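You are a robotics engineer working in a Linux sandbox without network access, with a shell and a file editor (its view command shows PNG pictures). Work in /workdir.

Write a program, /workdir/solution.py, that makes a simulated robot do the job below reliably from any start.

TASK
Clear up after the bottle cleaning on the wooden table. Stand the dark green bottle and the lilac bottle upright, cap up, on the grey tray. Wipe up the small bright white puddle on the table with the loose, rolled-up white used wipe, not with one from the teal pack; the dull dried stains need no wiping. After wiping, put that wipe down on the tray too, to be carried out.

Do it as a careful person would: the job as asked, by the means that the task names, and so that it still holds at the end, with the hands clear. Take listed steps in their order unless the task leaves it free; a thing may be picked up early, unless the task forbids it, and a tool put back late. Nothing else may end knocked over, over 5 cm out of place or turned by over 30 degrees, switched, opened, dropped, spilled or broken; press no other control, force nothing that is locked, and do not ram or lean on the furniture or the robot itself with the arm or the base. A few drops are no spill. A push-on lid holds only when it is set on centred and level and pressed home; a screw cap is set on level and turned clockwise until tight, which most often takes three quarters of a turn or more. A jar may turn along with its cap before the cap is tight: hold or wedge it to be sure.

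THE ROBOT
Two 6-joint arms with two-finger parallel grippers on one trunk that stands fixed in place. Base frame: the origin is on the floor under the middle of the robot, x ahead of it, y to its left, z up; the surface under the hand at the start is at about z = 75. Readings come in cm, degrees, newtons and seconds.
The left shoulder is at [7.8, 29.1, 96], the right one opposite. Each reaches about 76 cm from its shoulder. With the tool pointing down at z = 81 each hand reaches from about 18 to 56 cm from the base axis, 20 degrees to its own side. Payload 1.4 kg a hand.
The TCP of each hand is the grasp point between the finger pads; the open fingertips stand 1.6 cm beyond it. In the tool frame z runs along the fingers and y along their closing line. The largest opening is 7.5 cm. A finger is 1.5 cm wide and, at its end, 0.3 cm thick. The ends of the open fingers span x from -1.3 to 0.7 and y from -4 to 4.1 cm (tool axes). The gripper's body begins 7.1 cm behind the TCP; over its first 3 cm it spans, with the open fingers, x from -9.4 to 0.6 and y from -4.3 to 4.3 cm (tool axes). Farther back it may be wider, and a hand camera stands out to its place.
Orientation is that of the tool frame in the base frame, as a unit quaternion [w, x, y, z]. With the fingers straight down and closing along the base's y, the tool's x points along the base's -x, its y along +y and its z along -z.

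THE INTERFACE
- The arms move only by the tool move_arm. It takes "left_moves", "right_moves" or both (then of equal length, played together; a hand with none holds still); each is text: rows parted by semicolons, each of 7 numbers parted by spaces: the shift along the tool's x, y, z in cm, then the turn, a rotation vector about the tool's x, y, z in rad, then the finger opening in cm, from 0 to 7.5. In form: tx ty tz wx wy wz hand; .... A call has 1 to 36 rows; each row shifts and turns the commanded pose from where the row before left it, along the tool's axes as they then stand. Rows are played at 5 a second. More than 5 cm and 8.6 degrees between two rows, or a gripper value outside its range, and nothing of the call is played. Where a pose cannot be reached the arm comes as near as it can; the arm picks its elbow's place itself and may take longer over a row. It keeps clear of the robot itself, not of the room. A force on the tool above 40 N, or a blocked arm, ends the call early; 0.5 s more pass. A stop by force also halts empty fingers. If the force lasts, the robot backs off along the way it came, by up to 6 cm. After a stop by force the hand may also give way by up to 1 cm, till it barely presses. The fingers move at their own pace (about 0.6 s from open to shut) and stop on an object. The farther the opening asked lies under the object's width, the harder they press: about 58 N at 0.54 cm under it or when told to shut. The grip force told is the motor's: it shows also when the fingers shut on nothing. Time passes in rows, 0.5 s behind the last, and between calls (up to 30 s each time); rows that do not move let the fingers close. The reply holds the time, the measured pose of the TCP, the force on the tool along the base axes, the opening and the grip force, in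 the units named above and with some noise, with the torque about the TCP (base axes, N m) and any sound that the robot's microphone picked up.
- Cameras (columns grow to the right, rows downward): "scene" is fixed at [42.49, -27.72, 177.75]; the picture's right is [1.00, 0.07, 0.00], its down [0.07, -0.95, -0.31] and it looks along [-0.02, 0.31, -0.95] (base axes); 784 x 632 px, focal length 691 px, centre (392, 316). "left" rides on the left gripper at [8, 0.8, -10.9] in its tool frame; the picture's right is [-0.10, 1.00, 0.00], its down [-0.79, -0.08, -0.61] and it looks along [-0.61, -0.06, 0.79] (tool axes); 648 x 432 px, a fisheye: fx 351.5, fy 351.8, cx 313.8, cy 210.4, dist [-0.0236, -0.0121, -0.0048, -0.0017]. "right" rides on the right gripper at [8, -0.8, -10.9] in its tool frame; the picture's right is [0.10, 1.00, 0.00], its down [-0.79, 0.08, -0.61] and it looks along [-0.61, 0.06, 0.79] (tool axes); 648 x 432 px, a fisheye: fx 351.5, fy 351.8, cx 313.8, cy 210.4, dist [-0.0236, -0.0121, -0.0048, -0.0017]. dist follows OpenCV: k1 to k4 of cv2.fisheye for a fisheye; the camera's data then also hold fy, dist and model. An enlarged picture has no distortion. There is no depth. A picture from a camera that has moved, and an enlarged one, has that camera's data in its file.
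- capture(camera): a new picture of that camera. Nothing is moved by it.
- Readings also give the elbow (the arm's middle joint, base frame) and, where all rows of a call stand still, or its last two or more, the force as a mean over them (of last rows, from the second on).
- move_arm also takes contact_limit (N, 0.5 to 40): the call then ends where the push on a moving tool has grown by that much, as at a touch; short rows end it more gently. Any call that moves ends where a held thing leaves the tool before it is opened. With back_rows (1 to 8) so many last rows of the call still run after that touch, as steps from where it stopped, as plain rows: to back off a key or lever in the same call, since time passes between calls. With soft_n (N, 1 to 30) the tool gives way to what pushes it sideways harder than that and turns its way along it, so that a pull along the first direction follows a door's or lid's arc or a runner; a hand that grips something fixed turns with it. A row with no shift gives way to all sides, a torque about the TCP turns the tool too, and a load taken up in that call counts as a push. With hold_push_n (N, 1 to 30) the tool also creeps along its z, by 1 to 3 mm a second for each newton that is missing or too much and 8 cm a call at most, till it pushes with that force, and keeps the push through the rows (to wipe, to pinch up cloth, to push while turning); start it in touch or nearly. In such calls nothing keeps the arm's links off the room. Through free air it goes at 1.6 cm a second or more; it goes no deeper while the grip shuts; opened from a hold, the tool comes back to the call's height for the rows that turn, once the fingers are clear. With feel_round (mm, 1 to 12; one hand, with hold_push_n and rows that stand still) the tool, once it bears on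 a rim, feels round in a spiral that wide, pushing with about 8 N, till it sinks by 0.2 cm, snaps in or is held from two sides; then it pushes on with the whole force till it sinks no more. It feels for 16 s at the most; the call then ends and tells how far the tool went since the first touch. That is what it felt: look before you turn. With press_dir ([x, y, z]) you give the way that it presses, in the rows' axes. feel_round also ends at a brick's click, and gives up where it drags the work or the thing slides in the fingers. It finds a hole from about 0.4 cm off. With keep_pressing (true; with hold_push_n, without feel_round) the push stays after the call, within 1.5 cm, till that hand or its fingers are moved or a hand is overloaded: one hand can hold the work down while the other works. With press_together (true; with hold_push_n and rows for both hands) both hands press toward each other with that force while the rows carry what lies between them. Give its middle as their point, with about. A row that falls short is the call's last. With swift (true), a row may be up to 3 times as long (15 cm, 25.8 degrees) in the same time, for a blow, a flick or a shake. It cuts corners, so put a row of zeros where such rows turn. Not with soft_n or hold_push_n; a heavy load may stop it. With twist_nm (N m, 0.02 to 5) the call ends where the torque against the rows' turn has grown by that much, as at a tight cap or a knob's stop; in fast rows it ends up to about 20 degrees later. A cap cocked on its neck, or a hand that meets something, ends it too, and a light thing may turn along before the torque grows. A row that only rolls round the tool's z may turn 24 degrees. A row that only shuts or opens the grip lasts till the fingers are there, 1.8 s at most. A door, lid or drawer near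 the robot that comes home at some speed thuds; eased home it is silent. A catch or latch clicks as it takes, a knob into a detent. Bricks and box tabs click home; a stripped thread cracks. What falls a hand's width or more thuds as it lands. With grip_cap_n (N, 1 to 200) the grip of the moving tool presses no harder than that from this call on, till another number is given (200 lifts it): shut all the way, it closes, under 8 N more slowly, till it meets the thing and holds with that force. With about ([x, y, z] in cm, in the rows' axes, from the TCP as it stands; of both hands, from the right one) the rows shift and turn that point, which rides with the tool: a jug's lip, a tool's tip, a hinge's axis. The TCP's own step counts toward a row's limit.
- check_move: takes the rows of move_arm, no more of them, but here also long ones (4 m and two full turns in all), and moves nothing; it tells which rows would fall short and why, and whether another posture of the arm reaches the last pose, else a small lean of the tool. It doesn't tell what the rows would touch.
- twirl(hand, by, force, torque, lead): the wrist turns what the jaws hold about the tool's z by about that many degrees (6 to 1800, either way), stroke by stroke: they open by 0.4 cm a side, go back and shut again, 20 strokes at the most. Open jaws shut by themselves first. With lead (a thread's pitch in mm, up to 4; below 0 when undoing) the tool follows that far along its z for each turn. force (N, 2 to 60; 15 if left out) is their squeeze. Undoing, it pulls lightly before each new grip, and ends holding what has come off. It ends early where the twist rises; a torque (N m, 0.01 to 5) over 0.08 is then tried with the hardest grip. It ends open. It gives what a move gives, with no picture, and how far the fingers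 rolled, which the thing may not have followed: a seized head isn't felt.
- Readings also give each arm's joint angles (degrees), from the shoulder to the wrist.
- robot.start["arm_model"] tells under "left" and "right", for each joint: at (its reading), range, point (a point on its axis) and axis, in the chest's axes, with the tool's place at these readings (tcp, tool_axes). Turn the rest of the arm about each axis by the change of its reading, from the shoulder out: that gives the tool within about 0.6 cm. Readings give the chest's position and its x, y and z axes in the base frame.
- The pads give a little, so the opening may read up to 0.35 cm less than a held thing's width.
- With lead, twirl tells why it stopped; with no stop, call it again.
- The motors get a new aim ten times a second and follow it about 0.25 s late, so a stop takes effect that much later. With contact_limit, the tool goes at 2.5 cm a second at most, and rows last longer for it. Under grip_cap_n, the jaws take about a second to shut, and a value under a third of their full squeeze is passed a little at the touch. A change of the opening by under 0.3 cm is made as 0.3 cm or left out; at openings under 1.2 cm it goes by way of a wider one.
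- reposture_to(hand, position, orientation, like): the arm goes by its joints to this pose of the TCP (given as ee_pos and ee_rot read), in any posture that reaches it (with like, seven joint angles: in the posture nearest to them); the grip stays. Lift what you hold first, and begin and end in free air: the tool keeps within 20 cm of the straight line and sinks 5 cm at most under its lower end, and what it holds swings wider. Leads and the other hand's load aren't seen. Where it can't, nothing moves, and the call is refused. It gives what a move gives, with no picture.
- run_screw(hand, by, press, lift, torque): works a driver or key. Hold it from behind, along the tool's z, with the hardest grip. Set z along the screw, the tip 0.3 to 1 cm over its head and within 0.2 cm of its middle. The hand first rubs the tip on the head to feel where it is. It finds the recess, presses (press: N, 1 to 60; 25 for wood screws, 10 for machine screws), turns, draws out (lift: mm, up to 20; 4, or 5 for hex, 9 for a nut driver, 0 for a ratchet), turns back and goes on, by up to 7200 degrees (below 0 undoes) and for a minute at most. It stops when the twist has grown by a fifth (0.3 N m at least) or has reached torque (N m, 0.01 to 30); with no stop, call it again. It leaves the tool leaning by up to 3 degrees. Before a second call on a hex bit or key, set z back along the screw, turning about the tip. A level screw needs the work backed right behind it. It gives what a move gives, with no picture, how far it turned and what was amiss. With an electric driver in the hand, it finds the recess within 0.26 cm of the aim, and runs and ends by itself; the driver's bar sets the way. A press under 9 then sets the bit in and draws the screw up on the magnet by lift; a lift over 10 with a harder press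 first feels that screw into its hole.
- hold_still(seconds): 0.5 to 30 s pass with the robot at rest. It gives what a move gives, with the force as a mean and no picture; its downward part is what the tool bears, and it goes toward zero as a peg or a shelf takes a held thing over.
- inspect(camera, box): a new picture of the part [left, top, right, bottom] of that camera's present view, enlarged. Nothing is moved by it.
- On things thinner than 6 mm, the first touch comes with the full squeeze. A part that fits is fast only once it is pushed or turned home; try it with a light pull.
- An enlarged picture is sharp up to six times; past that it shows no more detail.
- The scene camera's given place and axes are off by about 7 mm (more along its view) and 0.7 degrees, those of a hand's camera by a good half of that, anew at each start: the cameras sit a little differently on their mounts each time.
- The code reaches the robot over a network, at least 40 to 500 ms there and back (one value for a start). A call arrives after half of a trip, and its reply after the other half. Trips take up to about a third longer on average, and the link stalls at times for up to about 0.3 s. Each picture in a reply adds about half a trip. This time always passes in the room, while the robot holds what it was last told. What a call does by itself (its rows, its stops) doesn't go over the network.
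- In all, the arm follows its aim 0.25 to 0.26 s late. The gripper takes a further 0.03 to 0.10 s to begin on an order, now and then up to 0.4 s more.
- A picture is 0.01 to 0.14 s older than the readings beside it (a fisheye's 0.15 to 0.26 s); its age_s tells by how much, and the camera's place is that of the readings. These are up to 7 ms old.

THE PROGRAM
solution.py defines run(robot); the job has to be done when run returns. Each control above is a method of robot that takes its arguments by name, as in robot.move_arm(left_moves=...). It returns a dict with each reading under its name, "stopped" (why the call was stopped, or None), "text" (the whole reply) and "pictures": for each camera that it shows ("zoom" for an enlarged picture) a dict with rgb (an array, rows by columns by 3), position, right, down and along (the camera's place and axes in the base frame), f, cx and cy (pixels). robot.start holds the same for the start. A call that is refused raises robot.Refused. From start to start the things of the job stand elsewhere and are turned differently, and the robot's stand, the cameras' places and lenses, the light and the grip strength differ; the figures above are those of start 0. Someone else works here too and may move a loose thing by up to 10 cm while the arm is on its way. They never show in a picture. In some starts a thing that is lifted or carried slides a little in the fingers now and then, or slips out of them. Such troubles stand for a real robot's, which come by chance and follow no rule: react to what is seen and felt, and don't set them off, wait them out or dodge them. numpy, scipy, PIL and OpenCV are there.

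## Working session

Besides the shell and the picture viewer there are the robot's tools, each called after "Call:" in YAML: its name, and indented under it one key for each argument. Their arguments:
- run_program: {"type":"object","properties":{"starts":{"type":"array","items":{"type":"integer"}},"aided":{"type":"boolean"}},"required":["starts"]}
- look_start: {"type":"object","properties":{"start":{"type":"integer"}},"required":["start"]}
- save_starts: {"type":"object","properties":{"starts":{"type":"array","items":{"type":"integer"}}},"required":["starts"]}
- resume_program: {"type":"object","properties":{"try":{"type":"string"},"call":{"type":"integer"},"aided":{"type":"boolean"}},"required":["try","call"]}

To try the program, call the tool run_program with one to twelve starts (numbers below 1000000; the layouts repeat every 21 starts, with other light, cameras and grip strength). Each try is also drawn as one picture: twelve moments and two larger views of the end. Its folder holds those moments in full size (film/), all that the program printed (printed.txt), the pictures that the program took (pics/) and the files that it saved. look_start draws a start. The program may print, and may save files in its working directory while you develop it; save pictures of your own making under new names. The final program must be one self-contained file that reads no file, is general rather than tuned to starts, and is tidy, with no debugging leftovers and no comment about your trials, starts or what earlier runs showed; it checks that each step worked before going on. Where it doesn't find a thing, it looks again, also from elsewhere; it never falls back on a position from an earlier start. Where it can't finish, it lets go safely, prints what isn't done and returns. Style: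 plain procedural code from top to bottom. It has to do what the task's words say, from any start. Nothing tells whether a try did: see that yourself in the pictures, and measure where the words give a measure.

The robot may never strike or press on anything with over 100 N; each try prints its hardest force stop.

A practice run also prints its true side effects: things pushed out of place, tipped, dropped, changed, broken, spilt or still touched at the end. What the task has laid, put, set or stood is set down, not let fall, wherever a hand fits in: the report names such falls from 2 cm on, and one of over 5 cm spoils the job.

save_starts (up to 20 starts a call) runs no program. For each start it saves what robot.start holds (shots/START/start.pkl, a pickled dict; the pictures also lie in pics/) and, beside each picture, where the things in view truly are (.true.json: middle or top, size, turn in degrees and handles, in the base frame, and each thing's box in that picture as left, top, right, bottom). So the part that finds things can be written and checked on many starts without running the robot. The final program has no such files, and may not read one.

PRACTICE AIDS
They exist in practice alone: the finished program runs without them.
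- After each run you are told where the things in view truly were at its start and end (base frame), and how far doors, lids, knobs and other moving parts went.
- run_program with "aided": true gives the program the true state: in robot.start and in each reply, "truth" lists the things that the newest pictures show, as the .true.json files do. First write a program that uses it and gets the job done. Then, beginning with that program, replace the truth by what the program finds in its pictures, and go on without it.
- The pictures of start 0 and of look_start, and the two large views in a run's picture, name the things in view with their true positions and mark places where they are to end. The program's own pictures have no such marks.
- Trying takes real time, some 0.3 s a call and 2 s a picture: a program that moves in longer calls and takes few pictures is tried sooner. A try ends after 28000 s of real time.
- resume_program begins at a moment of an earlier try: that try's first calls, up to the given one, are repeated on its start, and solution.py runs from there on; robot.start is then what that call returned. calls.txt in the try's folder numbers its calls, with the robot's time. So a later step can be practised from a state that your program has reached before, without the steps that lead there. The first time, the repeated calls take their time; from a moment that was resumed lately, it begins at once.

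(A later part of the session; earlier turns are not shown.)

```bash
cd /workdir && cat src/3_plan.py
```

```text
# ---------------------------------------------------------------- planning

def interpolate(hand, waypoints, pace):
    """Joint angles along the waypoints, close enough for the tool to go `pace` cm or less a step."""
    fine = [waypoints[0]]
    for start, end in zip(waypoints, waypoints[1:]):
        fine += list(np.linspace(start, end, 2 + int(np.abs(end - start).max() / 3))[1:])
    poses = [forward(hand, q)[0] for q in fine]
    steps = np.array([difference(*pair) for pair in zip(poses, poses[1:])])
    lengths = np.maximum(np.linalg.norm(steps[:, :3], axis=1) / pace,
                         np.linalg.norm(steps[:, 3:], axis=1) / min(7.0, 3.0 * pace))
    marks = np.concatenate([[0], np.cumsum(lengths + 1e-9)])
    wanted = np.linspace(0, marks[-1], 2 + int(marks[-1]))
    return np.array([np.interp(wanted, marks, column) for column in np.array(fine).T]).T


def straight(arm, start, end):
    """Joint waypoints that take the tool along a straight line, or None if it leaves the arm's reach."""
    step = difference(start, end)
    count = 1 + int(max(np.linalg.norm(step[:3]) / 2, np.linalg.norm(step[3:]) / 5))
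    waypoints = [joints_near(arm, nudged(start, step * (n + 1) / count)) for n in range(count)]
    return None if any(q is None for q in waypoints) else waypoints


def obstacles(world, without=None):
    """Search tree of the points of all things but one."""
    level = shifted_grid(TRAY_RIM)[::5, ::5]
    clouds = [world["clutter"], level[np.abs(depth_in_tray(world["tray"], level) - 0.6) < 0.8]]
    for name, bottle in world["bottles"].items():
        if name != without:
            clouds.append(apply(bottle, bottle_cloud(name)))
    if world["wipe"] and without != "wipe":
        clouds.append(world["wipe"]["places"] + 0.8 * Z)
    return cKDTree(np.vstack(clouds))


def bottle_load(name, grasp):
    """Spheres in the tool's frame that cover a held bottle."""
    points = apply(invert(grasp), bottle_cloud(name, 7)[::2])
    return np.column_stack([points, np.zeros(len(points))])


def wipe_load(tool):
    """Spheres in the tool's frame that cover the wipe, picked up with the tool at this pose."""
    along = np.cross(tool[:3, 1], Z)
    points = np.outer(np.linspace(-4.5, 4.5, 5), along / np.linalg.norm(along)) - 0.6 * Z
    return np.column_stack([points @ tool[:3, :3], np.full(5, 1.4)])


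def room(arm, things, q, opening, load=NO_LOAD):
    """The gap from the arm and its load to the nearest thing, and that down to the table."""
    spheres = np.vstack([arm_spheres(arm, q, opening),
                         np.column_stack([apply(tool_pose(arm, q), load[:, :3]), load[:, 3]])])
    centres, radii = spheres[:, :3], spheres[:, 3]
    to_stand = np.linalg.norm(np.maximum(np.abs(apply(invert(arm["base"]), centres)) - STAND_CORNER, 0), axis=1)
    to_things = things.query(centres, distance_upper_bound=12)[0]
    return (np.minimum(to_things, to_stand) - radii).min(), (centres[:, 2] - radii).min() - TABLE


def strain(q):
    """Cost of a posture, which grows toward the ends of the joints' ranges."""
    return np.sum((2 * (q - JOINT_LOW) / (JOINT_HIGH - JOINT_LOW) - 1) ** 4)


def crowding(arm, things, stations, opening, least, load=NO_LOAD):
    """Cost of the tightest gap and joint reserve at these tool poses; infinite if either is too small."""
    gap, reserve = 6.0, 10.0
    for tool in stations:
        q = joints_for(arm, tool)
        if q is None:
            return np.inf
        gap = min(gap, room(arm, things, q, opening, load)[0])
        reserve = min(reserve, *(q - JOINT_LOW), *(JOINT_HIGH - q))
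        if gap < least:
            return np.inf
    return (6 - gap) ** 2 / 8 + (10 - reserve) ** 2 / 80


def cheapest(candidates, further_cost):
    """(total cost, choice) for the best of the (cost, choice) pairs once a further cost is added."""
    best = (np.inf, None)
    for cost, choice in sorted(candidates, key=lambda candidate: candidate[0]):
        if cost >= best[0]:
            break
        best = min(best, (cost + further_cost(choice), choice), key=lambda candidate: candidate[0])
    return best


def backed(tool, distance=APPROACH):
    return tool @ pose(-distance * Z)


def lifted(arm, tool, height=4.5, slant=0.15):
    """The pose above this one and a little nearer to the shoulder."""
    inward = (shoulder(arm["hand"]) - tool[:3, 3]) * [1, 1, 0]
    return shifted(tool, height * (Z + slant * inward / np.linalg.norm(inward)))


def tip_height(tool, opening):
    """Height of the lowest point of the fingers."""
    fingers = hand_spheres(opening)[:22]
    return (apply(tool, fingers[:, :3])[:, 2] - fingers[:, 3]).min()


def route(arm, things, start, end, opening, load):
    """Joint waypoints for the lowest way between two postures that keeps clear of everything, or None."""
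    def raised(q, angle):
        return np.clip(q + angle * np.array([0, -1.0, 0, 0.5, 0, 0]), JOINT_LOW - 2, JOINT_HIGH + 2)

    def tightest(qs):
        return min(min(gap, height + 0.5) for gap, height in (room(arm, things, q, opening, load) for q in qs))

    wanted = min(3.0, tightest([start, end]) - 0.5)
    angles = sorted(itertools.product((0, 6, 13, 22, 34), repeat=2), key=sum)
    ways = [[start, raised(start, first), raised(end, last), end] for first, last in angles]
    ways += [[*way[:2], np.r_[(start[0] + end[0]) / 2, HOME[1:5], (start[5] + end[5]) / 2], *way[2:]] for way in ways]
    best, best_gap = None, min(0.8, wanted - 0.5)
    for way in ways:
        gap = tightest(interpolate(arm["hand"], way, 2.0))
        if gap > wanted:
            return way[1:]
        if gap > best_gap:
            best, best_gap = way[1:], gap
    return best


def lookout(arm, target, aside):
    """A high posture in which the hand camera sees a place, swung aside by so many degrees."""
    swing = -SIDE[arm["hand"]] * heading(target - shoulder(arm["hand"])) + aside

    def cost(q):
        seen = apply(invert(lens_pose(arm, q)), target)
        return abs(heading([seen[2], -seen[1]]) - 15) / 8 + abs(np.linalg.norm(seen) - 32) / 6

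    postures = [np.array([np.clip(swing, JOINT_LOW[0], JOINT_HIGH[0]), *angles, 90.0, 0.0])
                for angles in itertools.product(range(-12, 49, 12), range(45, 106, 15), range(-5, 86, 10))]
    return min((q for q in postures if tip_height(tool_pose(arm, q), OPEN) > TABLE + 23), key=cost)


def tray_spots(tray, inset):
    """Places on the tray's floor, at least this far in from its edge."""
    xs, ys = (np.linspace(inset - half, half - inset, 1 + int((half - inset) / 1.3)) for half in TRAY_HALF)
    return apply(tray, [(x, y, TRAY_FLOOR) for x in xs for y in ys])


def plan_standing(arm, world, name, grasp, least):
    """(cost, tool pose) for standing a bottle on the tray. The corner nearest the arm is left to the wipe."""
    things, load = obstacles(world, name), bottle_load(name, grasp)
    spots = tray_spots(world["tray"], 7.5)
    corner = spots[np.linalg.norm(spots - shoulder(arm["hand"]), axis=1).argmin()]
    others = [bottle[:3, 3] for other, bottle in world["bottles"].items() if other != name]
    costs = (0.3 * np.maximum(9.5 - depth_in_tray(world["tray"], spots), 0)
             + 0.3 * np.maximum(15 - np.linalg.norm(spots - corner, axis=1), 0)
             + sum(0.4 * np.maximum(13 - np.linalg.norm(spots - other, axis=1), 0) for other in others))
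    candidates = []
    for yaw in range(0, 360, 15):
        upright = pose(rotation=turn(yaw * Z)) @ grasp
        for spot, cost in zip(spots, costs):
            q = joints_for(arm, shifted(upright, spot))
            if q is not None:
                candidates.append((cost + strain(q), shifted(upright, spot)))

    def tightness(tool):
        hand = hand_spheres(OPEN)[4:]
        if (apply(tool, hand[:, :3])[:, 2] - hand[:, 3]).min() < TRAY_FLOOR + 1.5:
            return np.inf
        return (crowding(arm, things, [tool, lifted(arm, tool), shifted(tool, -2 * Z)], OPEN, least / 2, load) / 2
                + crowding(arm, things, [tool, backed(tool, APPROACH / 2), backed(tool)], OPEN, least))

    return cheapest(candidates, tightness)


def grasp_pose(world, bottle, grasp):
    """Where the tool goes for a grasp; round a lying bottle the fingertips go right down."""
    tool = bottle @ grasp
    if is_standing(bottle):
        return tool
    floor = min(ground(world["tray"], tool[:3, 3]), TRAY_FLOOR)
    return shifted(tool, (max(floor + 0.2, apply(bottle, MIDDLE)[2] - 2.0) - tip_height(tool, OPEN)) * Z)


def squared(grasp):
    """A grasp after the closing fingers have centred the bottle and laid its axis between their faces."""
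    closing = grasp[:3, 1] * [1, 1, 0]
    closing /= np.linalg.norm(closing)
    return pose(grasp[:3, 3] - (grasp[:3, 3] @ closing) * closing,
                turn(np.degrees(np.cross(grasp[:3, 1], closing))) @ grasp[:3, :3])


def way_in(arm, bottle, tool):
    """The pose from which the hand takes a last look at a bottle, and the one from which it goes straight in."""
    if is_standing(bottle):
        return backed(tool), backed(tool, APPROACH / 2)
    return lifted(arm, backed(tool, 5.5), 5.0, 0.6), backed(tool, 5.5)


def repeats(tool, tried):
    """How many of the tool poses tried before are much like this one."""
    steps = [difference(tool, other) for other in tried]
    return sum(np.linalg.norm(step[:3]) < 4 and np.linalg.norm(step[3:]) < 14 for step in steps)


def grasp_options(arm, world, name, least, lying_leans, most_roll):
    """(cost, tool pose in the bottle's frame) for grasps across a bottle's width that keep this gap to other things."""
    bottle, things, surface = world["bottles"][name], obstacles(world, name), bottle_cloud(name)
    leans = STANDING_LEANS if is_standing(bottle) else lying_leans
    rolls = (0,) if is_standing(bottle) else range(-most_roll, most_roll + 1, 3)

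    def tightness(grasp):
        tool = grasp_pose(world, bottle, grasp)
        return crowding(arm, things, [tool, *way_in(arm, bottle, tool), lifted(arm, tool)], OPEN, least)

    options = []
    for spin, lean, hold in itertools.product((0, 180), leans, BOTTLES[name]["holds"]):
        candidates = []
        for roll in rolls:
            grasp = pose(hold * Z, turn((spin + roll) * Z) @ turn((180 - lean) * Y))
            tool = grasp_pose(world, bottle, grasp)
            in_hand = apply(invert(tool) @ bottle, surface)
            under_palm = in_hand[(in_hand[:, 0] > -10.5) & (in_hand[:, 0] < 1.5), 2]
            q = joints_for(arm, tool)
            if q is not None and tool[2, 2] < -0.3 and under_palm.min() > -5.0:
                cost = (roll / 8) ** 2 + 0.35 * abs(hold - 8) + 0.8 * repeats(tool, arm["tried"])
                candidates.append((strain(q) + cost, grasp))
        options.append(cheapest(candidates, tightness))
    return options


def plan_bottle_grasp(arm, world, name, least, lying_leans):
    """The tool's pose in the bottle's frame for a grasp with which the bottle can be stood on the tray, or None."""
    bottle = world["bottles"][name]
    return cheapest(grasp_options(arm, world, name, least, lying_leans, 15), lambda grasp: plan_standing(
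        arm, world, name, invert(bottle) @ grasp_pose(world, bottle, grasp), least)[0])[1]


def handy_places(arm, world, name):
    """Poses on the free table in which a lying bottle can be taken so as to be stood up, the roomiest first."""
    things, places = obstacles(world, name), []
    for radius, swing in itertools.product((36, 42, 48), range(-35, 26, 10)):
        middle = shoulder(arm["hand"]) + radius * turn(swing * Z)[:, 0]
        place = resting(name, world["tray"], False, *middle[:2], swing + 80)
        points = apply(place, bottle_cloud(name))
        gap = things.query(points)[0].min()
        if world["puddle"]:
            gap = min(gap, cKDTree(world["puddle"]["places"]).query(points)[0].min())
        if gap > 3.5:
            places.append((gap, place))
    for _, place in sorted(places, key=lambda entry: -entry[0]):
        trial = dict(world, bottles={**world["bottles"], name: place})
        if plan_bottle_grasp(arm, trial, name, *GRASP_DEMANDS[1]) is not None:
            yield place


def plan_shift(arm, world, name):
    """A grasp from above for a bottle that lies awkwardly and a handier place for it, or None."""
    bottle, things = world["bottles"][name], obstacles(world, name)
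    options = [option for option in grasp_options(arm, world, name, 0.5, SHIFTING_LEANS, 21) if option[0] < np.inf]
    if is_standing(bottle) or not options:
        return None
    for place in handy_places(arm, world, name):
        def tightness(grasp):
            tool = grasp_pose(world, place, grasp)
            return crowding(arm, things, [tool, lifted(arm, tool), backed(tool, 7.0)], OPEN, 1.0)

        grasp = cheapest(options, tightness)[1]
        if grasp is not None:
            return grasp, place
    return None


def wipe_grasp_pose(world, wipe, grasp):
    """Where the tool goes to pinch the wipe, with the fingertips a little above what it lies on."""
    tool = pose(wipe["middle"], turn(wipe["yaw"] * Z)) @ grasp
    floor = ground(world["tray"], wipe["middle"])
    return shifted(tool, (floor + TIP_LIFT - tip_height(tool, WIPE_OPENING)) * Z)


def plan_wipe_grasp(arm, world):
    """The tool's pose in the wipe's frame for a pinch across the roll, or None."""
    things = obstacles(world, "wipe")
    candidates = []
    for spin, skew, pitch, roll, along in itertools.product(
            (0, 180), (0, -15, 15, -30, 30), (0, -12, 12, -25, 25, 38), (0, -12, 12), (0, -1.5, 1.5)):
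        grasp = pose(along * X, turn((spin + skew) * Z) @ turn(roll * X) @ turn((180 - pitch) * Y))
        tool = wipe_grasp_pose(world, world["wipe"], grasp)
        q = joints_for(arm, tool)
        if q is not None:
            cost = abs(skew) / 15 + abs(pitch) / 12 + abs(roll) / 5 + abs(along) / 2 + 0.8 * repeats(tool, arm["tried"])
            candidates.append((strain(q) + cost, grasp))

    def tightness(grasp):
        tool = wipe_grasp_pose(world, world["wipe"], grasp)
        return crowding(arm, things, [tool, backed(tool), lifted(arm, tool)], WIPE_OPENING, 0.6)

    return cheapest(candidates, tightness)[1]


def plan_wiping(arm, world, held, middle):
    """The tool's pose for wiping round a place, tilted as it was when it pinched the wipe, or None."""
    things = obstacles(world, "wipe")
    candidates = []
    for yaw in range(0, 360, 15):
        tool = pose([*middle[:2], 0], turn(yaw * Z) @ held[:3, :3])
        tool = shifted(tool, (TABLE + TIP_LIFT - tip_height(tool, 0.5)) * Z)
        q = joints_for(arm, tool)
        if q is not None:
            candidates.append((strain(q), tool))
    return cheapest(candidates, lambda tool: crowding(
        arm, things, strokes(tool, 0.75), 0.5, -1.0, arm["load"]))[1]


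def strokes(tool, size):
    """Tool poses at the ends of side-to-side strokes in several lanes."""
    along = np.cross(tool[:3, 1], Z)
    along /= np.linalg.norm(along)
    corners = [(0, 1), (0, -1), (1, -1), (1, 1), (-1, 1), (-1, -1), (0, -1), (0, 1)]
    return [shifted(tool, size * (1.6 * lane * along + 5.5 * end * np.cross(Z, along))) for lane, end in corners]


def plan_laying(arm, world, held):
    """The tool's pose for laying the wipe on the tray, or None."""
    things = obstacles(world, "wipe")
    along = np.cross(held[:3, 1], Z)
    along /= np.linalg.norm(along)
    spots = tray_spots(world["tray"], 6.5)
    candidates = []
    for yaw, roll in itertools.product(range(0, 360, 20), (0, -15, 15, -30, 30, -42, 42)):
        turned = pose(rotation=turn(yaw * Z) @ turn(roll * along) @ held[:3, :3])
        turned = shifted(turned, (TIP_LIFT - tip_height(turned, 0.5)) * Z)
        ends = np.outer([-5.5, 5.5], turn(yaw * Z) @ along)
        depths = depth_in_tray(world["tray"], spots[:, None] + ends).min(1)
        for spot, depth in zip(spots[depths > 4], depths[depths > 4]):
            q = joints_for(arm, shifted(turned, spot))
            if q is not None:
                candidates.append((strain(q) + (roll / 22) ** 2 + 0.4 * max(7 - depth, 0), shifted(turned, spot)))
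    return cheapest(candidates, lambda tool: crowding(
        arm, things, [tool, lifted(arm, tool), backed(tool, 7), shifted(tool, -Z)], WIPE_OPENING, 1.0))[1]
```

```bash
cd /workdir && cat src/4_act.py
```

```text
# ------------------------------------------------------------------ motion

def command(job, control, **arguments):
    """Call a control of the robot and keep its readings."""
    job["reading"] = {**job["reading"], **getattr(job["robot"], control)(**arguments)}
    return job["reading"]


def joints_now(job, arm):
    return read_joints(job["reading"], arm["hand"])


def tool_now(job, arm):
    return tool_pose(arm, joints_now(job, arm))


def opening_now(job, arm):
    return job["reading"][arm["hand"] + "_gripper_width"]


def play(job, arm, waypoints, pace, **options):
    """Move through joint waypoints at so many cm a row. Returns why it stopped early, or None."""
    hand = arm["hand"]
    poses = [forward(hand, q)[0] for q in interpolate(hand, [joints_now(job, arm), *waypoints], pace)]
    rows = []
    for before, after in zip(poses, poses[1:]):
        step = invert(before) @ after
        rows.append(" ".join(f"{value:.4f}" for value in (*step[:3, 3], *np.radians(turn_of(step)), arm["grip"])))
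    for first in range(0, len(rows), 36):
        reply = command(job, "move_arm", **{hand + "_moves": ";".join(rows[first:first + 36])}, **options)
        if len(arm["load"]) and opening_now(job, arm) < arm["least_width"]:
            arm["load"] = NO_LOAD
            raise Trouble("what the hand held has slipped out")
        if reply["stopped"]:
            return reply["stopped"]
    return None


def slide(job, arm, goal, pace=1.5, **options):
    """Move the tool along a straight line. Returns why it stopped early, or None."""
    waypoints = straight(arm, tool_now(job, arm), goal)
    if waypoints is None:
        raise Trouble("a move is out of reach")
    return play(job, arm, waypoints, pace, **options)


def settle(job, arm, goal, tolerance=0.15):
    """Take out what the soft joints leave between the tool and its goal."""
    for attempt in range(6):
        error = difference(tool_now(job, arm), goal)
        if np.linalg.norm(error[:3]) < tolerance and np.linalg.norm(error[3:]) < 8 * tolerance:
            break
        if attempt >= 3 and np.linalg.norm(error[:3]) > 1.3:
            raise Trouble("the hand is held back")
        slide(job, arm, nudged(tool_now(job, arm), 0.8 * error))


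def creep(job, arm, start, end, **options):
    """Follow a straight line closely, in short legs that each make up for the error of the last."""
    step = difference(start, end)
    legs = 1 + int(np.linalg.norm(step[:3]) / 2.5)
    for leg in range(1, legs + 1):
        goal = nudged(start, step * leg / legs)
        if all(slide(job, arm, goal, 1.0, **options) for _ in range(3)):
            raise Trouble("the hand has met something")
        settle(job, arm, goal, 0.4)


def touch_down(job, arm, lowest):
    """Lower the tool until it rests on something, at most to the given height, and take the push off again."""
    rows = ";".join([f"0 0 0 0 0 0 {arm['grip']:.2f}"] * 4)
    heights = [tool_now(job, arm)[2, 3]]
    while len(heights) < 3 or heights[-3] - heights[-1] > 0.3:
        if heights[-1] < lowest:
            return
        command(job, "move_arm", **{arm["hand"] + "_moves": rows}, hold_push_n=2, press_dir=downward(tool_now(job, arm)))
        heights.append(tool_now(job, arm)[2, 3])
    for _ in range(5):
        slide(job, arm, shifted(tool_now(job, arm), 0.4 * Z))
        if tool_now(job, arm)[2, 3] > heights[-1] + 0.08:
            break


def downward(tool):
    return (-tool[2, :3]).round(3).tolist()


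def travel(job, arm, things, goal):
    """Go to a posture by a way that keeps clear of the things."""
    for _ in range(2):
        way = route(arm, things, joints_now(job, arm), goal, opening_now(job, arm), arm["load"])
        if way is None:
            raise Trouble("there is no free way")
        if not play(job, arm, way, 2.5 if len(arm["load"]) else 3.5):
            return
    raise Trouble("the arm is stopped on its way")


def travel_to(job, arm, things, tool):
    q = joints_near(arm, tool)
    if q is None:
        raise Trouble("a place is out of reach")
    travel(job, arm, things, q)
    settle(job, arm, tool, 0.3)


def park(job, arm):
    """Take the arm out of the scene camera's view of the table."""
    if job["world"]:
        travel(job, arm, obstacles(job["world"]), PARKED)


def set_grip(job, arm, opening, force=200):
    arm["grip"] = opening
    rows = ";".join([f"0 0 0 0 0 0 {opening:.2f}"] * 3)
    command(job, "move_arm", **{arm["hand"] + "_moves": rows}, grip_cap_n=force)


def release(job, arm, opening):
    """Open the fingers, at first only a little so that the thing finds its footing between them."""
    arm["load"] = NO_LOAD
    set_grip(job, arm, min(opening_now(job, arm) + 0.6, opening))
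    set_grip(job, arm, opening)


def let_go(job, arm):
    """After a trouble: put down what the hand still holds, open it and draw it back and up."""
    if len(arm["load"]):
        touch_down(job, arm, TABLE)
    if arm["grip"] < OPEN:
        release(job, arm, OPEN)
    for way_out in (backed, lambda tool, distance: lifted(arm, tool, distance)):
        tool = tool_now(job, arm)
        goals = [way_out(tool, distance) for distance in (APPROACH, 7.0, 4.0)]
        goals = [goal for goal in goals if straight(arm, tool, goal)]
        if goals and tip_height(tool, OPEN) < TABLE + 19:
            slide(job, arm, goals[0], 1.0)


# ----------------------------------------------------------------- looking

def look(job, arm):
    """A picture of the hand camera at rest."""
    command(job, "hold_still", seconds=0.5)
    picture = job["robot"].capture(camera=arm["hand"])["pictures"][arm["hand"]]
    return hand_picture(picture, arm, joints_now(job, arm), opening_now(job, arm))


def look_from_above(job):
    spheres = np.vstack([arm_spheres(arm, joints_now(job, arm), opening_now(job, arm)) for arm in job["arms"].values()])
    return scene_picture(job["robot"].capture(camera="scene")["pictures"]["scene"], spheres)


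def calibrate(job, arm):
    """Park the arms, then look at the wood from several postures and fit the working arm to what it sees."""
    for each in job["arms"].values():
        play(job, each, [PARKED], 4.0)
    reference = grain(look_from_above(job))
    pictures = []
    for q in LOOKOUTS:
        play(job, arm, [q], 4.0)
        pictures.append(look(job, arm))
        found = register(reference, pictures[-1])
        if found:
            arm["sightings"].append((joints_now(job, arm), *found))
            fit_arm(arm)
        if len(arm["sightings"]) >= 7:
            break
    play(job, arm, [PARKED], 4.0)
    if len(arm["sightings"]) < 3:
        raise Trouble("the hand camera can't be matched with the scene camera")
    fit_fingers(arm, pictures)
    return True


def search(job, arm, world, find, first_places=()):
    """Look for a thing from above, then with the hand camera from several sides. Returns it, or None."""
    found = find(world["scene"])
    places = [*first_places, *SEARCH_PLACES]
    for place, aside in zip(places, itertools.cycle((12, -12))):
        if found is not None:
            break
        travel(job, arm, obstacles(world), lookout(arm, place, aside))
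        found = find(look(job, arm))
    return found


def survey(job, arm):
    """Find everything afresh, with the arm out of the picture."""
    known = job["world"]["bottles"] if job["world"] else {}
    park(job, arm)
    scene = look_from_above(job)
    tray = find_tray(scene)
    if tray is None:
        play(job, arm, [HOME, lookout(arm, SEARCH_PLACES[-1], 0)], 3.5)
        tray = find_tray(look(job, arm))
        play(job, arm, [HOME, PARKED], 3.5)
    if tray is None:
        raise Trouble("the tray is not found")
    world = {"scene": scene, "tray": tray, "bottles": {}, "wipe": None, "clutter": find_clutter(scene, tray, {}, [])}
    for name in BOTTLES:
        def find(picture):
            if picture is not scene:
                return find_bottle([picture, scene], name, tray)
            return follow_bottle(scene, name, tray, known[name]) if name in known else find_bottle([scene], name, tray)

        bottle = search(job, arm, world, find, [apply(known[name], MIDDLE)] * 2 if name in known else [])
        if bottle is not None:
            world["bottles"][name] = bottle
    world["wipe"] = find_wipe(scene, tray, world["bottles"])
    world["puddle"] = job["puddle"] = job["puddle"] or find_puddle(scene, tray, world["bottles"])
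    flat_things = [world[thing] for thing in ("wipe", "puddle") if world[thing]]
    world["clutter"] = find_clutter(scene, tray, world["bottles"], flat_things)
    job["world"] = world
    return world


def keep_up(world, picture):
    """Follow the tray and the bottles if a picture from above shows that they were moved. Tells whether any was."""
    layer = tray_layer(picture)
    tray = refit_tray(picture, layer, world["tray"])
    moved = (tray_fill(picture, layer, tray) > tray_fill(picture, layer, world["tray"]) + 0.05
             and np.abs(depth_in_tray(tray, apply(world["tray"], tray_outline(0, 0)))).max() > 2.0)
    if moved:
        world["tray"] = tray
    for name, bottle in world["bottles"].items():
        found = find_bottle([picture], name, world["tray"]) if is_gone(picture, name, world["tray"], bottle) else None
        if found is not None:
            world["bottles"][name], moved = found, True
    return moved


# ----------------------------------------------------------------- bottles

def is_on_tray(world, name):
    bottle = world["bottles"].get(name)
    return bottle is not None and is_standing(bottle) and depth_in_tray(world["tray"], bottle[:3, 3]) > 4.5


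def last_look(job, arm, world, name):
    """The pose of a bottle as seen from close by, just before it is taken."""
    bottle, tray = world["bottles"][name], world["tray"]
    close, above = look(job, arm), look_from_above(job)
    views = [close_up(picture, apply(bottle, MIDDLE), name, tray) for picture in (close, world["scene"])]
    seen = refit_bottle(views[:1], name, tray, bottle)
    if keep_up(world, above):
        raise Trouble("something has been moved")
    if (is_gone(above, name, tray, bottle) or not is_filled(views[0], name, seen)
            or np.linalg.norm(apply(seen, MIDDLE) - apply(bottle, MIDDLE)) > 2.0):
        raise Trouble(f"the {name} bottle is no longer where it was")
    return refit_bottle(views, name, tray, seen)


def pick_bottle(job, arm, world, name, grasp):
    """Grasp and lift a bottle. Returns the tool's pose in the bottle's frame, and the look of its label."""
    bottle = world["bottles"][name]
    arm["tried"].append(grasp_pose(world, bottle, grasp))
    travel_to(job, arm, obstacles(world), way_in(arm, bottle, grasp_pose(world, bottle, grasp))[0])
    bottle = world["bottles"][name] = last_look(job, arm, world, name)
    tool = grasp_pose(world, bottle, grasp)
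    far, near = way_in(arm, bottle, tool)
    settle(job, arm, far, 0.3)
    creep(job, arm, far, near, contact_limit=TOUCH)
    if is_standing(bottle):
        creep(job, arm, near, tool, contact_limit=TOUCH)
        settle(job, arm, tool)
    else:
        creep(job, arm, near, shifted(tool, 1.0 * Z), contact_limit=TOUCH)
        touch_down(job, arm, tool[2, 3] - 1.2)
        if tool_now(job, arm)[2, 3] > tool[2, 3] + 1.0:
            raise Trouble(f"a finger has come down on the {name} bottle")
    set_grip(job, arm, 0.0)
    if not 4.8 < opening_now(job, arm) < 6.7:
        raise Trouble(f"the {name} bottle is not well between the fingers")
    picture = look(job, arm)
    grasp = squared(invert(bottle) @ tool_now(job, arm))
    label = unwrap(picture, markings(picture), skin(name), tool_now(job, arm) @ invert(grasp))
    arm["load"], arm["least_width"] = bottle_load(name, grasp), 2.5
    del world["bottles"][name]
    keep_up(world, look_from_above(job))
    slide(job, arm, lifted(arm, tool_now(job, arm)), 1.0)
    return grasp, label


def stand_bottle(job, arm, world, name, grasp, label):
    """Carry the held bottle to the tray and let go of it once it is seen to stand upright there."""
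    place = None
    for _ in range(7):
        if place is None:
            tool = plan_standing(arm, world, name, grasp, 1.0)[1]
            if tool is None:
                raise Trouble(f"there is no place for the {name} bottle on the tray")
            place, resting_there = tool @ invert(grasp), False
            travel_to(job, arm, obstacles(world), lifted(arm, tool))
        pictures = [look(job, arm), look_from_above(job)]
        grasp = fit_held(pictures, name, world["tray"], tool_now(job, arm), grasp, label)
        arm["load"] = bottle_load(name, grasp)
        bottle, tool = tool_now(job, arm) @ invert(grasp), place @ grasp
        if resting_there and angle_between(bottle[:3, 2], Z) < 4.5 and bottle[2, 3] < TRAY_FLOOR + 1.2:
            world["bottles"][name] = bottle
            release(job, arm, OPEN)
            creep(job, arm, tool_now(job, arm), backed(tool_now(job, arm)))
            return
        if bottle[2, 3] < TRAY_FLOOR + 2:
            slide(job, arm, lifted(arm, tool_now(job, arm), 3.0), 1.0)
        if keep_up(world, pictures[1]) or crowding(arm, obstacles(world), [tool], OPEN, 0.3) == np.inf:
            place = None
            continue
        slide(job, arm, shifted(tool, 2.0 * Z), 1.0)
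        settle(job, arm, shifted(tool, 1.8 * Z), 0.4)
        touch_down(job, arm, tool[2, 3] - 0.8)
        resting_there = True
    raise Trouble(f"the {name} bottle can't be stood upright")


def shift_bottle(job, arm, world, name, grasp, place):
    """Lay a lying bottle down at another place."""
    pick_bottle(job, arm, world, name, grasp)
    tool = grasp_pose(world, place, grasp)
    travel_to(job, arm, obstacles(world), lifted(arm, tool))
    touch_down(job, arm, tool[2, 3] - 1.5)
    world["bottles"][name] = place
    release(job, arm, OPEN)
    creep(job, arm, tool_now(job, arm), backed(tool_now(job, arm), 7.0))


def move_a_bottle(job, arm, world, names):
    """Stand the bottle on the tray that the hand can best get at; if it can't, lay one in a handier way first."""
    for (least, leans), name in itertools.product(GRASP_DEMANDS, names):
        grasp = plan_bottle_grasp(arm, world, name, least, leans)
        if grasp is not None:
            job["tries"][name] += 1
            stand_bottle(job, arm, world, name, *pick_bottle(job, arm, world, name, grasp))
            return
    for name in names:
        job["tries"][name] += 1
        shift = plan_shift(arm, world, name)
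        if shift:
            shift_bottle(job, arm, world, name, *shift)
            return
    raise Trouble("no grasp is found for the " + " or ".join(names) + " bottle")


# -------------------------------------------------------------------- wipe

def pick_wipe(job, arm, world):
    """Pinch the wipe across its roll and lift it. Returns the tool's pose at the pinch."""
    grasp = plan_wipe_grasp(arm, world)
    if grasp is None:
        raise Trouble("no grasp is found for the wipe")
    planned = world["wipe"]
    arm["tried"].append(wipe_grasp_pose(world, planned, grasp))
    travel_to(job, arm, obstacles(world), backed(wipe_grasp_pose(world, planned, grasp)))
    wipe = find_wipe(look(job, arm), world["tray"], world["bottles"])
    if wipe is None or np.linalg.norm(wipe["middle"] - planned["middle"]) > 2.0:
        raise Trouble("the wipe is no longer where it was")
    wipe["yaw"] = planned["yaw"] + (wipe["yaw"] - planned["yaw"] + 90) % 180 - 90
    tool = wipe_grasp_pose(world, wipe, grasp)
    set_grip(job, arm, WIPE_OPENING)
    creep(job, arm, backed(tool), shifted(tool, 0.5 * Z), contact_limit=TOUCH)
    touch_down(job, arm, tool[2, 3] - 2.0)
    settle(job, arm, shifted(tool_now(job, arm), (TIP_LIFT - 0.1) * Z))
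    set_grip(job, arm, 0.0, WIPE_GRIP)
    if opening_now(job, arm) < 0.2:
        raise Trouble("the wipe is not between the fingers")
    held = tool_now(job, arm)
    arm["load"], arm["least_width"], world["wipe"] = wipe_load(held), 0.15, None
    slide(job, arm, lifted(arm, held), 1.0)
    return held


def rub(job, arm, world, held, middle, rounds):
    """Wipe to and fro over a place with a light push."""
    things = obstacles(world)
    tool = plan_wiping(arm, world, held, middle)
    if tool is None:
        raise Trouble("the puddle is out of reach")
    corners = []
    for choices in zip(*(strokes(tool, size) for size in (1.0, 0.85, 0.7, 0.5))):
        free = [corner for corner in choices if crowding(arm, things, [corner], 0.5, 0.3, arm["load"]) < np.inf]
        corners.append(free[0] if free else choices[-1])
    travel_to(job, arm, things, lifted(arm, corners[0]))
    slide(job, arm, corners[0], 1.0)
    for _ in range(rounds):
        level = (tool_now(job, arm)[2, 3] - tool[2, 3]) * Z
        legs = [straight(arm, shifted(a, level), shifted(b, level)) for a, b in zip(corners, corners[1:])]
        if None in legs:
            raise Trouble("a stroke is out of reach")
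        play(job, arm, sum(legs, []), 1.3, hold_push_n=WIPING_PUSH, press_dir=downward(tool))
        slide(job, arm, shifted(corners[0], 1.5 * Z), 1.0)
        slide(job, arm, corners[0], 1.0)
    slide(job, arm, lifted(arm, tool_now(job, arm), 7.0))


def wipe_puddle(job, arm, world, held):
    """Wipe until the wood round the puddle looks clean, or until more wiping seems of no use."""
    puddle = world["puddle"]["middle"]
    middle, rounds = puddle, 4
    while not job["done"]["puddle"] and job["tries"]["puddle"] < TRIES:
        job["tries"]["puddle"] += 1
        rub(job, arm, world, held, middle, rounds)
        park(job, arm)
        world["scene"] = look_from_above(job)
        keep_up(world, world["scene"])
        smears = search(job, arm, world, lambda picture: find_smears(
            picture, world["tray"], world["bottles"], puddle), [puddle] * 2)
        if smears is None:
            return
        job["done"]["puddle"] = len(smears) * CELL ** 2 < 0.15
        if not job["done"]["puddle"]:
            middle, rounds = smears[np.linalg.norm(smears - smears.mean(0), axis=1).argmin()], 2


def lay_wipe(job, arm, world, held):
    """Carry the wipe to the tray and let go of it on the tray's floor."""
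    for _ in range(3):
        tool = plan_laying(arm, world, held)
        if tool is None:
            raise Trouble("there is no place for the wipe on the tray")
        travel_to(job, arm, obstacles(world), lifted(arm, tool))
        if not keep_up(world, look_from_above(job)):
            break
    else:
        raise Trouble("the things on the tray don't stay put")
    slide(job, arm, shifted(tool, 1.0 * Z), 1.0)
    touch_down(job, arm, tool[2, 3] - 2.0)
    release(job, arm, WIPE_OPENING)
    slide(job, arm, backed(tool_now(job, arm), 7.0), 0.8)
    set_grip(job, arm, OPEN)


def use_wipe(job, arm, world):
    """Wipe up the puddle, unless that is done, and lay the wipe on the tray."""
    job["tries"]["wipe"] += 1
    if world["puddle"] is None:
        world["puddle"] = job["puddle"] = search(
            job, arm, world, lambda picture: find_puddle(picture, world["tray"], world["bottles"]))
    for thing in ("puddle", "wipe"):
        if world[thing] is None:
            job["tries"]["wipe"] += 1
            raise Trouble(f"the {thing} is not found")
    held = pick_wipe(job, arm, world)
    wipe_puddle(job, arm, world, held)
    lay_wipe(job, arm, world, held)


# ----------------------------------------------------------------- the job

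def work_on(job, arm):
    """Survey the table and do the next step that is open. Returns False once there is none left to try."""
    world = survey(job, arm)
    for name in BOTTLES:
        job["done"][name] = is_on_tray(world, name)
        job["tries"][name] += 2 * (name not in world["bottles"])
    names = [name for name in BOTTLES if not job["done"][name] and job["tries"][name] < TRIES]
    if any(name in world["bottles"] for name in names):
        move_a_bottle(job, arm, world, [name for name in names if name in world["bottles"]])
    if names:
        return True
    world["wipe"] = search(job, arm, world, lambda picture: find_wipe(picture, world["tray"], world["bottles"]))
    job["done"]["wipe"] = bool(world["wipe"]) and depth_in_tray(world["tray"], world["wipe"]["places"]).min() > 1.0
    wiping_is_over = job["done"]["puddle"] or job["tries"]["puddle"] >= TRIES
    if wiping_is_over and job["done"]["wipe"] or job["tries"]["wipe"] >= TRIES:
        return False
    use_wipe(job, arm, world)
    return True


def attempt(job, arm, step):
    """What a step returns, or None after a trouble, which is printed."""
    try:
        return step(job, arm)
    except (Trouble, job["robot"].Refused) as trouble:
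        print("Trouble:", trouble)
        return None


def run(robot):
    job = {"robot": robot, "reading": dict(robot.start), "arms": {hand: new_arm(robot.start, hand) for hand in SIDE},
           "world": None, "puddle": None, "tries": dict.fromkeys(LACKS, 0), "done": dict.fromkeys(LACKS, False)}
    arm = job["arms"]["left"]
    if attempt(job, arm, calibrate) or attempt(job, arm, calibrate):
        for _ in range(3 * TRIES + 2):
            more = attempt(job, arm, work_on)
            if more is None:
                attempt(job, arm, let_go)
            elif not more:
                break
        attempt(job, arm, park)
    lacks = [lack for part, lack in LACKS.items() if not job["done"][part]]
    print("Not done: " + "; ".join(lacks) + "." if lacks else "The job is done.")
```

```bash
cd /workdir && cat dev/log.py dev/nowipe.py dev/build.sh dev/ed.py dev/lib.py dev/sum.py dev/t18.py; ls runs dev
```

```text
# ---- dev logging
import pickle, time, functools, traceback
np.set_printoptions(suppress=True, precision=2, linewidth=200)
LOG = open('log.txt', 'w')
DEV = {'n': 0, 'truth': {}, 'k': 0, 'depth': 0}
def log(*a): print(' ' * DEV['depth'], *a, file=LOG, flush=True)
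def keep(name, v):
    DEV['k'] += 1; pickle.dump(v, open('%02d_%s.pkl' % (DEV['k'], name), 'wb'))
class Spy:
    def __init__(self, robot): self.r = robot; self.start = robot.start; self.Refused = robot.Refused
    def __getattr__(self, name):
        def call(**kw):
            DEV['n'] += 1
            r = getattr(self.r, name)(**kw)
            for t in r.get('truth') or []:
                if isinstance(t, dict): DEV['truth'][t['name']] = t
            if name == 'move_arm' and 'left_moves' in kw and 'job' in DEV:
                T = tool_pose(DEV['job']['arms']['left'], read_joints(r, 'left'))
                log('#%d t%.0f n%d' % (DEV['n'], r['clock'], kw['left_moves'].count(';') + 1), T[:3, 3], 'F', np.array(r['left_ft_force']), 'w', r['left_gripper_width'], r['stopped'] or '')
            elif name in ('capture', 'inspect'): log('#%d' % DEV['n'], name, kw)
            return r
        return call
def brief(v):
    if isinstance(v, np.ndarray) and v.shape == (4, 4): return 'P%s z%s y%s' % (v[:3, 3], v[:3, 2], v[:3, 1])
    if isinstance(v, dict) and 'middle' in v: return '%s %.1fx%.1f yaw %.0f' % (v['middle'], v['length'], v['width'], v['yaw'])
    if isinstance(v, dict): return ''
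    if isinstance(v, tuple): return ' '.join(map(brief, v))
    if isinstance(v, np.ndarray) and v.size > 8: return 'n=%d' % len(v)
    return str(v)
def traced(name):
    f = globals()[name]
    def g(*a, **k):
        if a and isinstance(a[0], dict) and 'robot' in a[0]: DEV['job'] = a[0]
        if name in STEPS: log('>', name, *[x for x in a if isinstance(x, str)])
        DEV['depth'] += 1; t = time.time()
        try: r = f(*a, **k)
        except Trouble as e:
            log('!!', name, e); raise
        finally: DEV['depth'] -= 1
        if name not in STEPS: log('=', name, *[x for x in a if isinstance(x, str)], brief(r), '(%.1fs)' % (time.time() - t))
        if name == 'fit_held':
            B = a[3] @ invert(r); B0 = a[3] @ invert(a[4]); t = DEV['truth'].get({'green': 'dark green bottle', 'lilac': 'lilac bottle'}[a[1]])
            log('HELD', a[1], 'change', difference(B0, B), 'mid', apply(B, MIDDLE), 'tilt %.1f' % angle_between(B[:3, 2], Z), 'true', t and (t['centre'], t['tilt']))
            keep('held', (a, r, t))
        if name == 'calibrate':
            arm = a[1]; log('CAL', len(arm['sightings']), 'base', difference(pose(), arm['base']), 'off', arm['offsets'], 'lens', difference(arm['mount'], arm['lens'])); keep('arm', arm)
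        if name == 'survey': keep('world', r); log('TRUE', [(k[:9], v['centre'], v.get('tilt')) for k, v in DEV['truth'].items() if k in ('dark green bottle', 'lilac bottle', 'used wet wipe')])
        return r
    globals()[name] = g
STEPS = ['calibrate', 'survey', 'pick_bottle', 'stand_bottle', 'shift_bottle', 'pick_wipe', 'rub', 'lay_wipe', 'let_go', 'touch_down', 'creep', 'release', 'travel']
for name in STEPS + ['find_tray', 'find_bottle', 'find_wipe', 'find_puddle', 'find_smears', 'fit_held', 'plan_bottle_grasp', 'plan_shift', 'keep_up', 'follow_bottle', 'last_look']:
    if name in globals(): traced(name)
_run = run
def run(robot):
    _run(Spy(robot))

def use_wipe(job, arm, world):
    log('WIPE PLAN', brief(plan_wipe_grasp(arm, world)) if world['wipe'] else None)
    job['tries']['wipe'] = 99
    job['robot'].r.hold_still(seconds=0.5)
    raise SystemExit
_run2 = run
def run(robot):
    try: _run2(robot)
    except SystemExit: pass
#!/bin/bash
cd /workdir; cat src/[1-9]_*.py "$@" > solution.py
def sub(path, old, new):
    s=open(path).read(); assert s.count(old)==1,(path,old[:60],s.count(old)); open(path,'w').write(s.replace(old,new))
def between(path, start, end, new):
    s=open(path).read(); i=s.index(start); j=s.index(end,i) if end else len(s); open(path,'w').write(s[:i]+new+s[j:])
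G,S,P,A='src/1_geo.py','src/2_see.py','src/3_plan.py','src/4_act.py'
import sys,pickle,glob,json,os
from PIL import Image
src=''.join(open(f).read() for f in sorted(glob.glob('/workdir/src/[1-9]_*.py'))); exec(src)
np.set_printoptions(suppress=True,precision=2,linewidth=200)
def raw(run,name):
    p=json.load(open(f'{run}/pics/{name}.json')); p['rgb']=np.array(Image.open(f'{run}/pics/{name}.png').convert('RGB')); return p
def get_arm(run): return pickle.load(open(glob.glob(f'{run}/*_arm.pkl')[0],'rb'))
def hand_pic(run,n,opening=7.5):
    arm=get_arm(run); p=raw(run,'%03d_left'%n)
    q=backward('left',given_pose(p)@invert(arm['mount']))
    return hand_picture(p,arm,q,opening),tool_pose(arm,q)
def world_of(run,n): return pickle.load(open('%s/%02d_world.pkl'%(run,n),'rb'))
def draw(view,name,bottle,img=None,col=(0,255,0)):
    img=np.ascontiguousarray(view['rgb'][...,::-1]) if img is None else img
    for pts in bottle_shapes(name):
        m=silhouette(view,apply(bottle,pts)); cs,_=cv2.findContours(m,cv2.RETR_EXTERNAL,cv2.CHAIN_APPROX_NONE); cv2.drawContours(img,cs,-1,col,1)
    return img
def grey3(a,lo=-1,hi=1): return np.repeat(np.clip((a.astype(float)-lo)/(hi-lo)*255,0,255).astype(np.uint8)[...,None],3,-1)
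# summary of a batch: troubles + before/after crop round the puddle from the first and last parked scene picture
exec(open('/workdir/dev/lib.py').read())
tiles=[]
for run in sorted(glob.glob('/workdir/runs/%s_start*'%sys.argv[1]),key=lambda r:int(r.split('start')[-1])):
    fs=sorted(glob.glob(run+'/pics/*_scene.png'))
    first,last=[dict(p,pose=given_pose(p),clear=np.ones(p['rgb'].shape[:2],np.uint8)) for p in (raw(run,os.path.basename(f)[:-4]) for f in (fs[1],fs[-1]))]
    tray=find_tray(first); b={n:find_bottle([first],n,tray) for n in BOTTLES}; b={n:v for n,v in b.items() if v is not None}
    P=find_puddle(first,tray,b); m=P['middle'] if P else np.array([35,12,75.])
    o=np.arange(-12,12,0.1); area=np.dstack([*np.meshgrid(m[0]+o,m[1]-o),np.full((len(o),)*2,TABLE)])
    t=np.vstack([sample(p,p['rgb'],area)[...,::-1] for p in (first,last)][(0 if len(sys.argv)>2 else 1):]).copy(); cv2.putText(t,run.split('start')[-1],(3,16),0,0.5,(255,255,0),1)
    tiles.append(t)
    if os.path.exists(run+'/log.txt'):
        L=open(run+'/log.txt').read().split('\n')
        print(run.split('/')[-1],[l.strip()[3:60] for l in L if '!!' in l],'stops',sum('stopped' in l for l in L),'smears',[l.split()[2] for l in L if 'find_smears' in l])
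while len(tiles)%6: tiles.append(0*tiles[0])
cv2.imwrite('/workdir/dev/t.png',np.vstack([np.hstack(tiles[i:i+6]) for i in range(0,len(tiles),6)]))
# regression: bottles in every saved world (scene picture) against the TRUE lines; every pre-grasp look with is_filled
exec(open('/workdir/dev/lib.py').read())
import re
n=bad=none=0; np_=0
for run in sorted(sum([glob.glob('runs/%s_start*'%r) for r in sys.argv[1:]],[])):
    L=open(run+'/log.txt').read(); T=[eval(l.split('TRUE')[1]) for l in L.split('\n') if 'TRUE' in l]
    for f,t in zip(sorted(glob.glob(run+'/*world.pkl')),T):
        W=pickle.load(open(f,'rb')); t={a[:5]:(b,c) for a,b,c in t}
        for name,k in (('green','dark '),('lilac','lilac')):
            b=find_bottle([W['scene']],name,W['tray']); n+=1
            if b is None: none+=1; 
            if b is None and (t[k][0][2]<80 or t[k][0][1]>10): print(f,name,'NONE',t[k])
            if b is not None and (np.linalg.norm(apply(b,MIDDLE)[:2]-t[k][0][:2])>3.2 or is_standing(b)!=(t[k][1]<30)): bad+=1; print(f,name,apply(b,MIDDLE),is_standing(b),t[k])
print(n,'bad',bad,'none',none)
dev:
base.py
build.sh
cal.pkl
cam.py
e1.py
e2.py
ed.py
film.py
held.py
lib.py
log.py
m0.png
m1.png
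m2.png
m3.png
mont.py
nowipe.py
reg.py
src_v015
sum.py
t.png
t1.py
t10.py
t11.py
t12.py
t13.py
t14.py
t15.py
t16.py
t17.py
t18.py
t19.py
t2.png
t2.py
t3.py
t4.py
t5.py
t6.py
t7.py
t8.py
t9.py
tile.py
views.pkl
x1.py
x2.py
x3.py

runs:
003_start0
004_start0
005_start1
005_start12
005_start13
005_start7
006_start0
007_start0
008_start0
009_start0
010_start0
011_start0
012_start0
013_start0
013_start1
013_start2
013_start3
014_start1
014_start10
014_start11
014_start4
014_start5
014_start6
014_start8
014_start9
015_start12
015_start13
015_start14
015_start15
015_start16
015_start17
015_start18
015_start19
015_start20
015_start22
015_start23
015_start7
```

```bash
cd /workdir && nproc && time python3 dev/t18.py 014 015 2>&1 | tail -20
```

```text
2
runs/015_start16/02_world.pkl lilac NONE ([37.9, 29.5, 82.3], 0)
runs/015_start16/05_world.pkl lilac NONE ([37.9, 29.5, 82.3], 0)
146 bad 0 none 69
real	0m36.069s
user	0m35.397s
sys	0m0.888s
```

```bash
cd /workdir && dev/build.sh dev/log.py dev/nowipe.py && python3 -c "import ast;ast.parse(open('solution.py').read())" && echo ok
```

```text
ok
```

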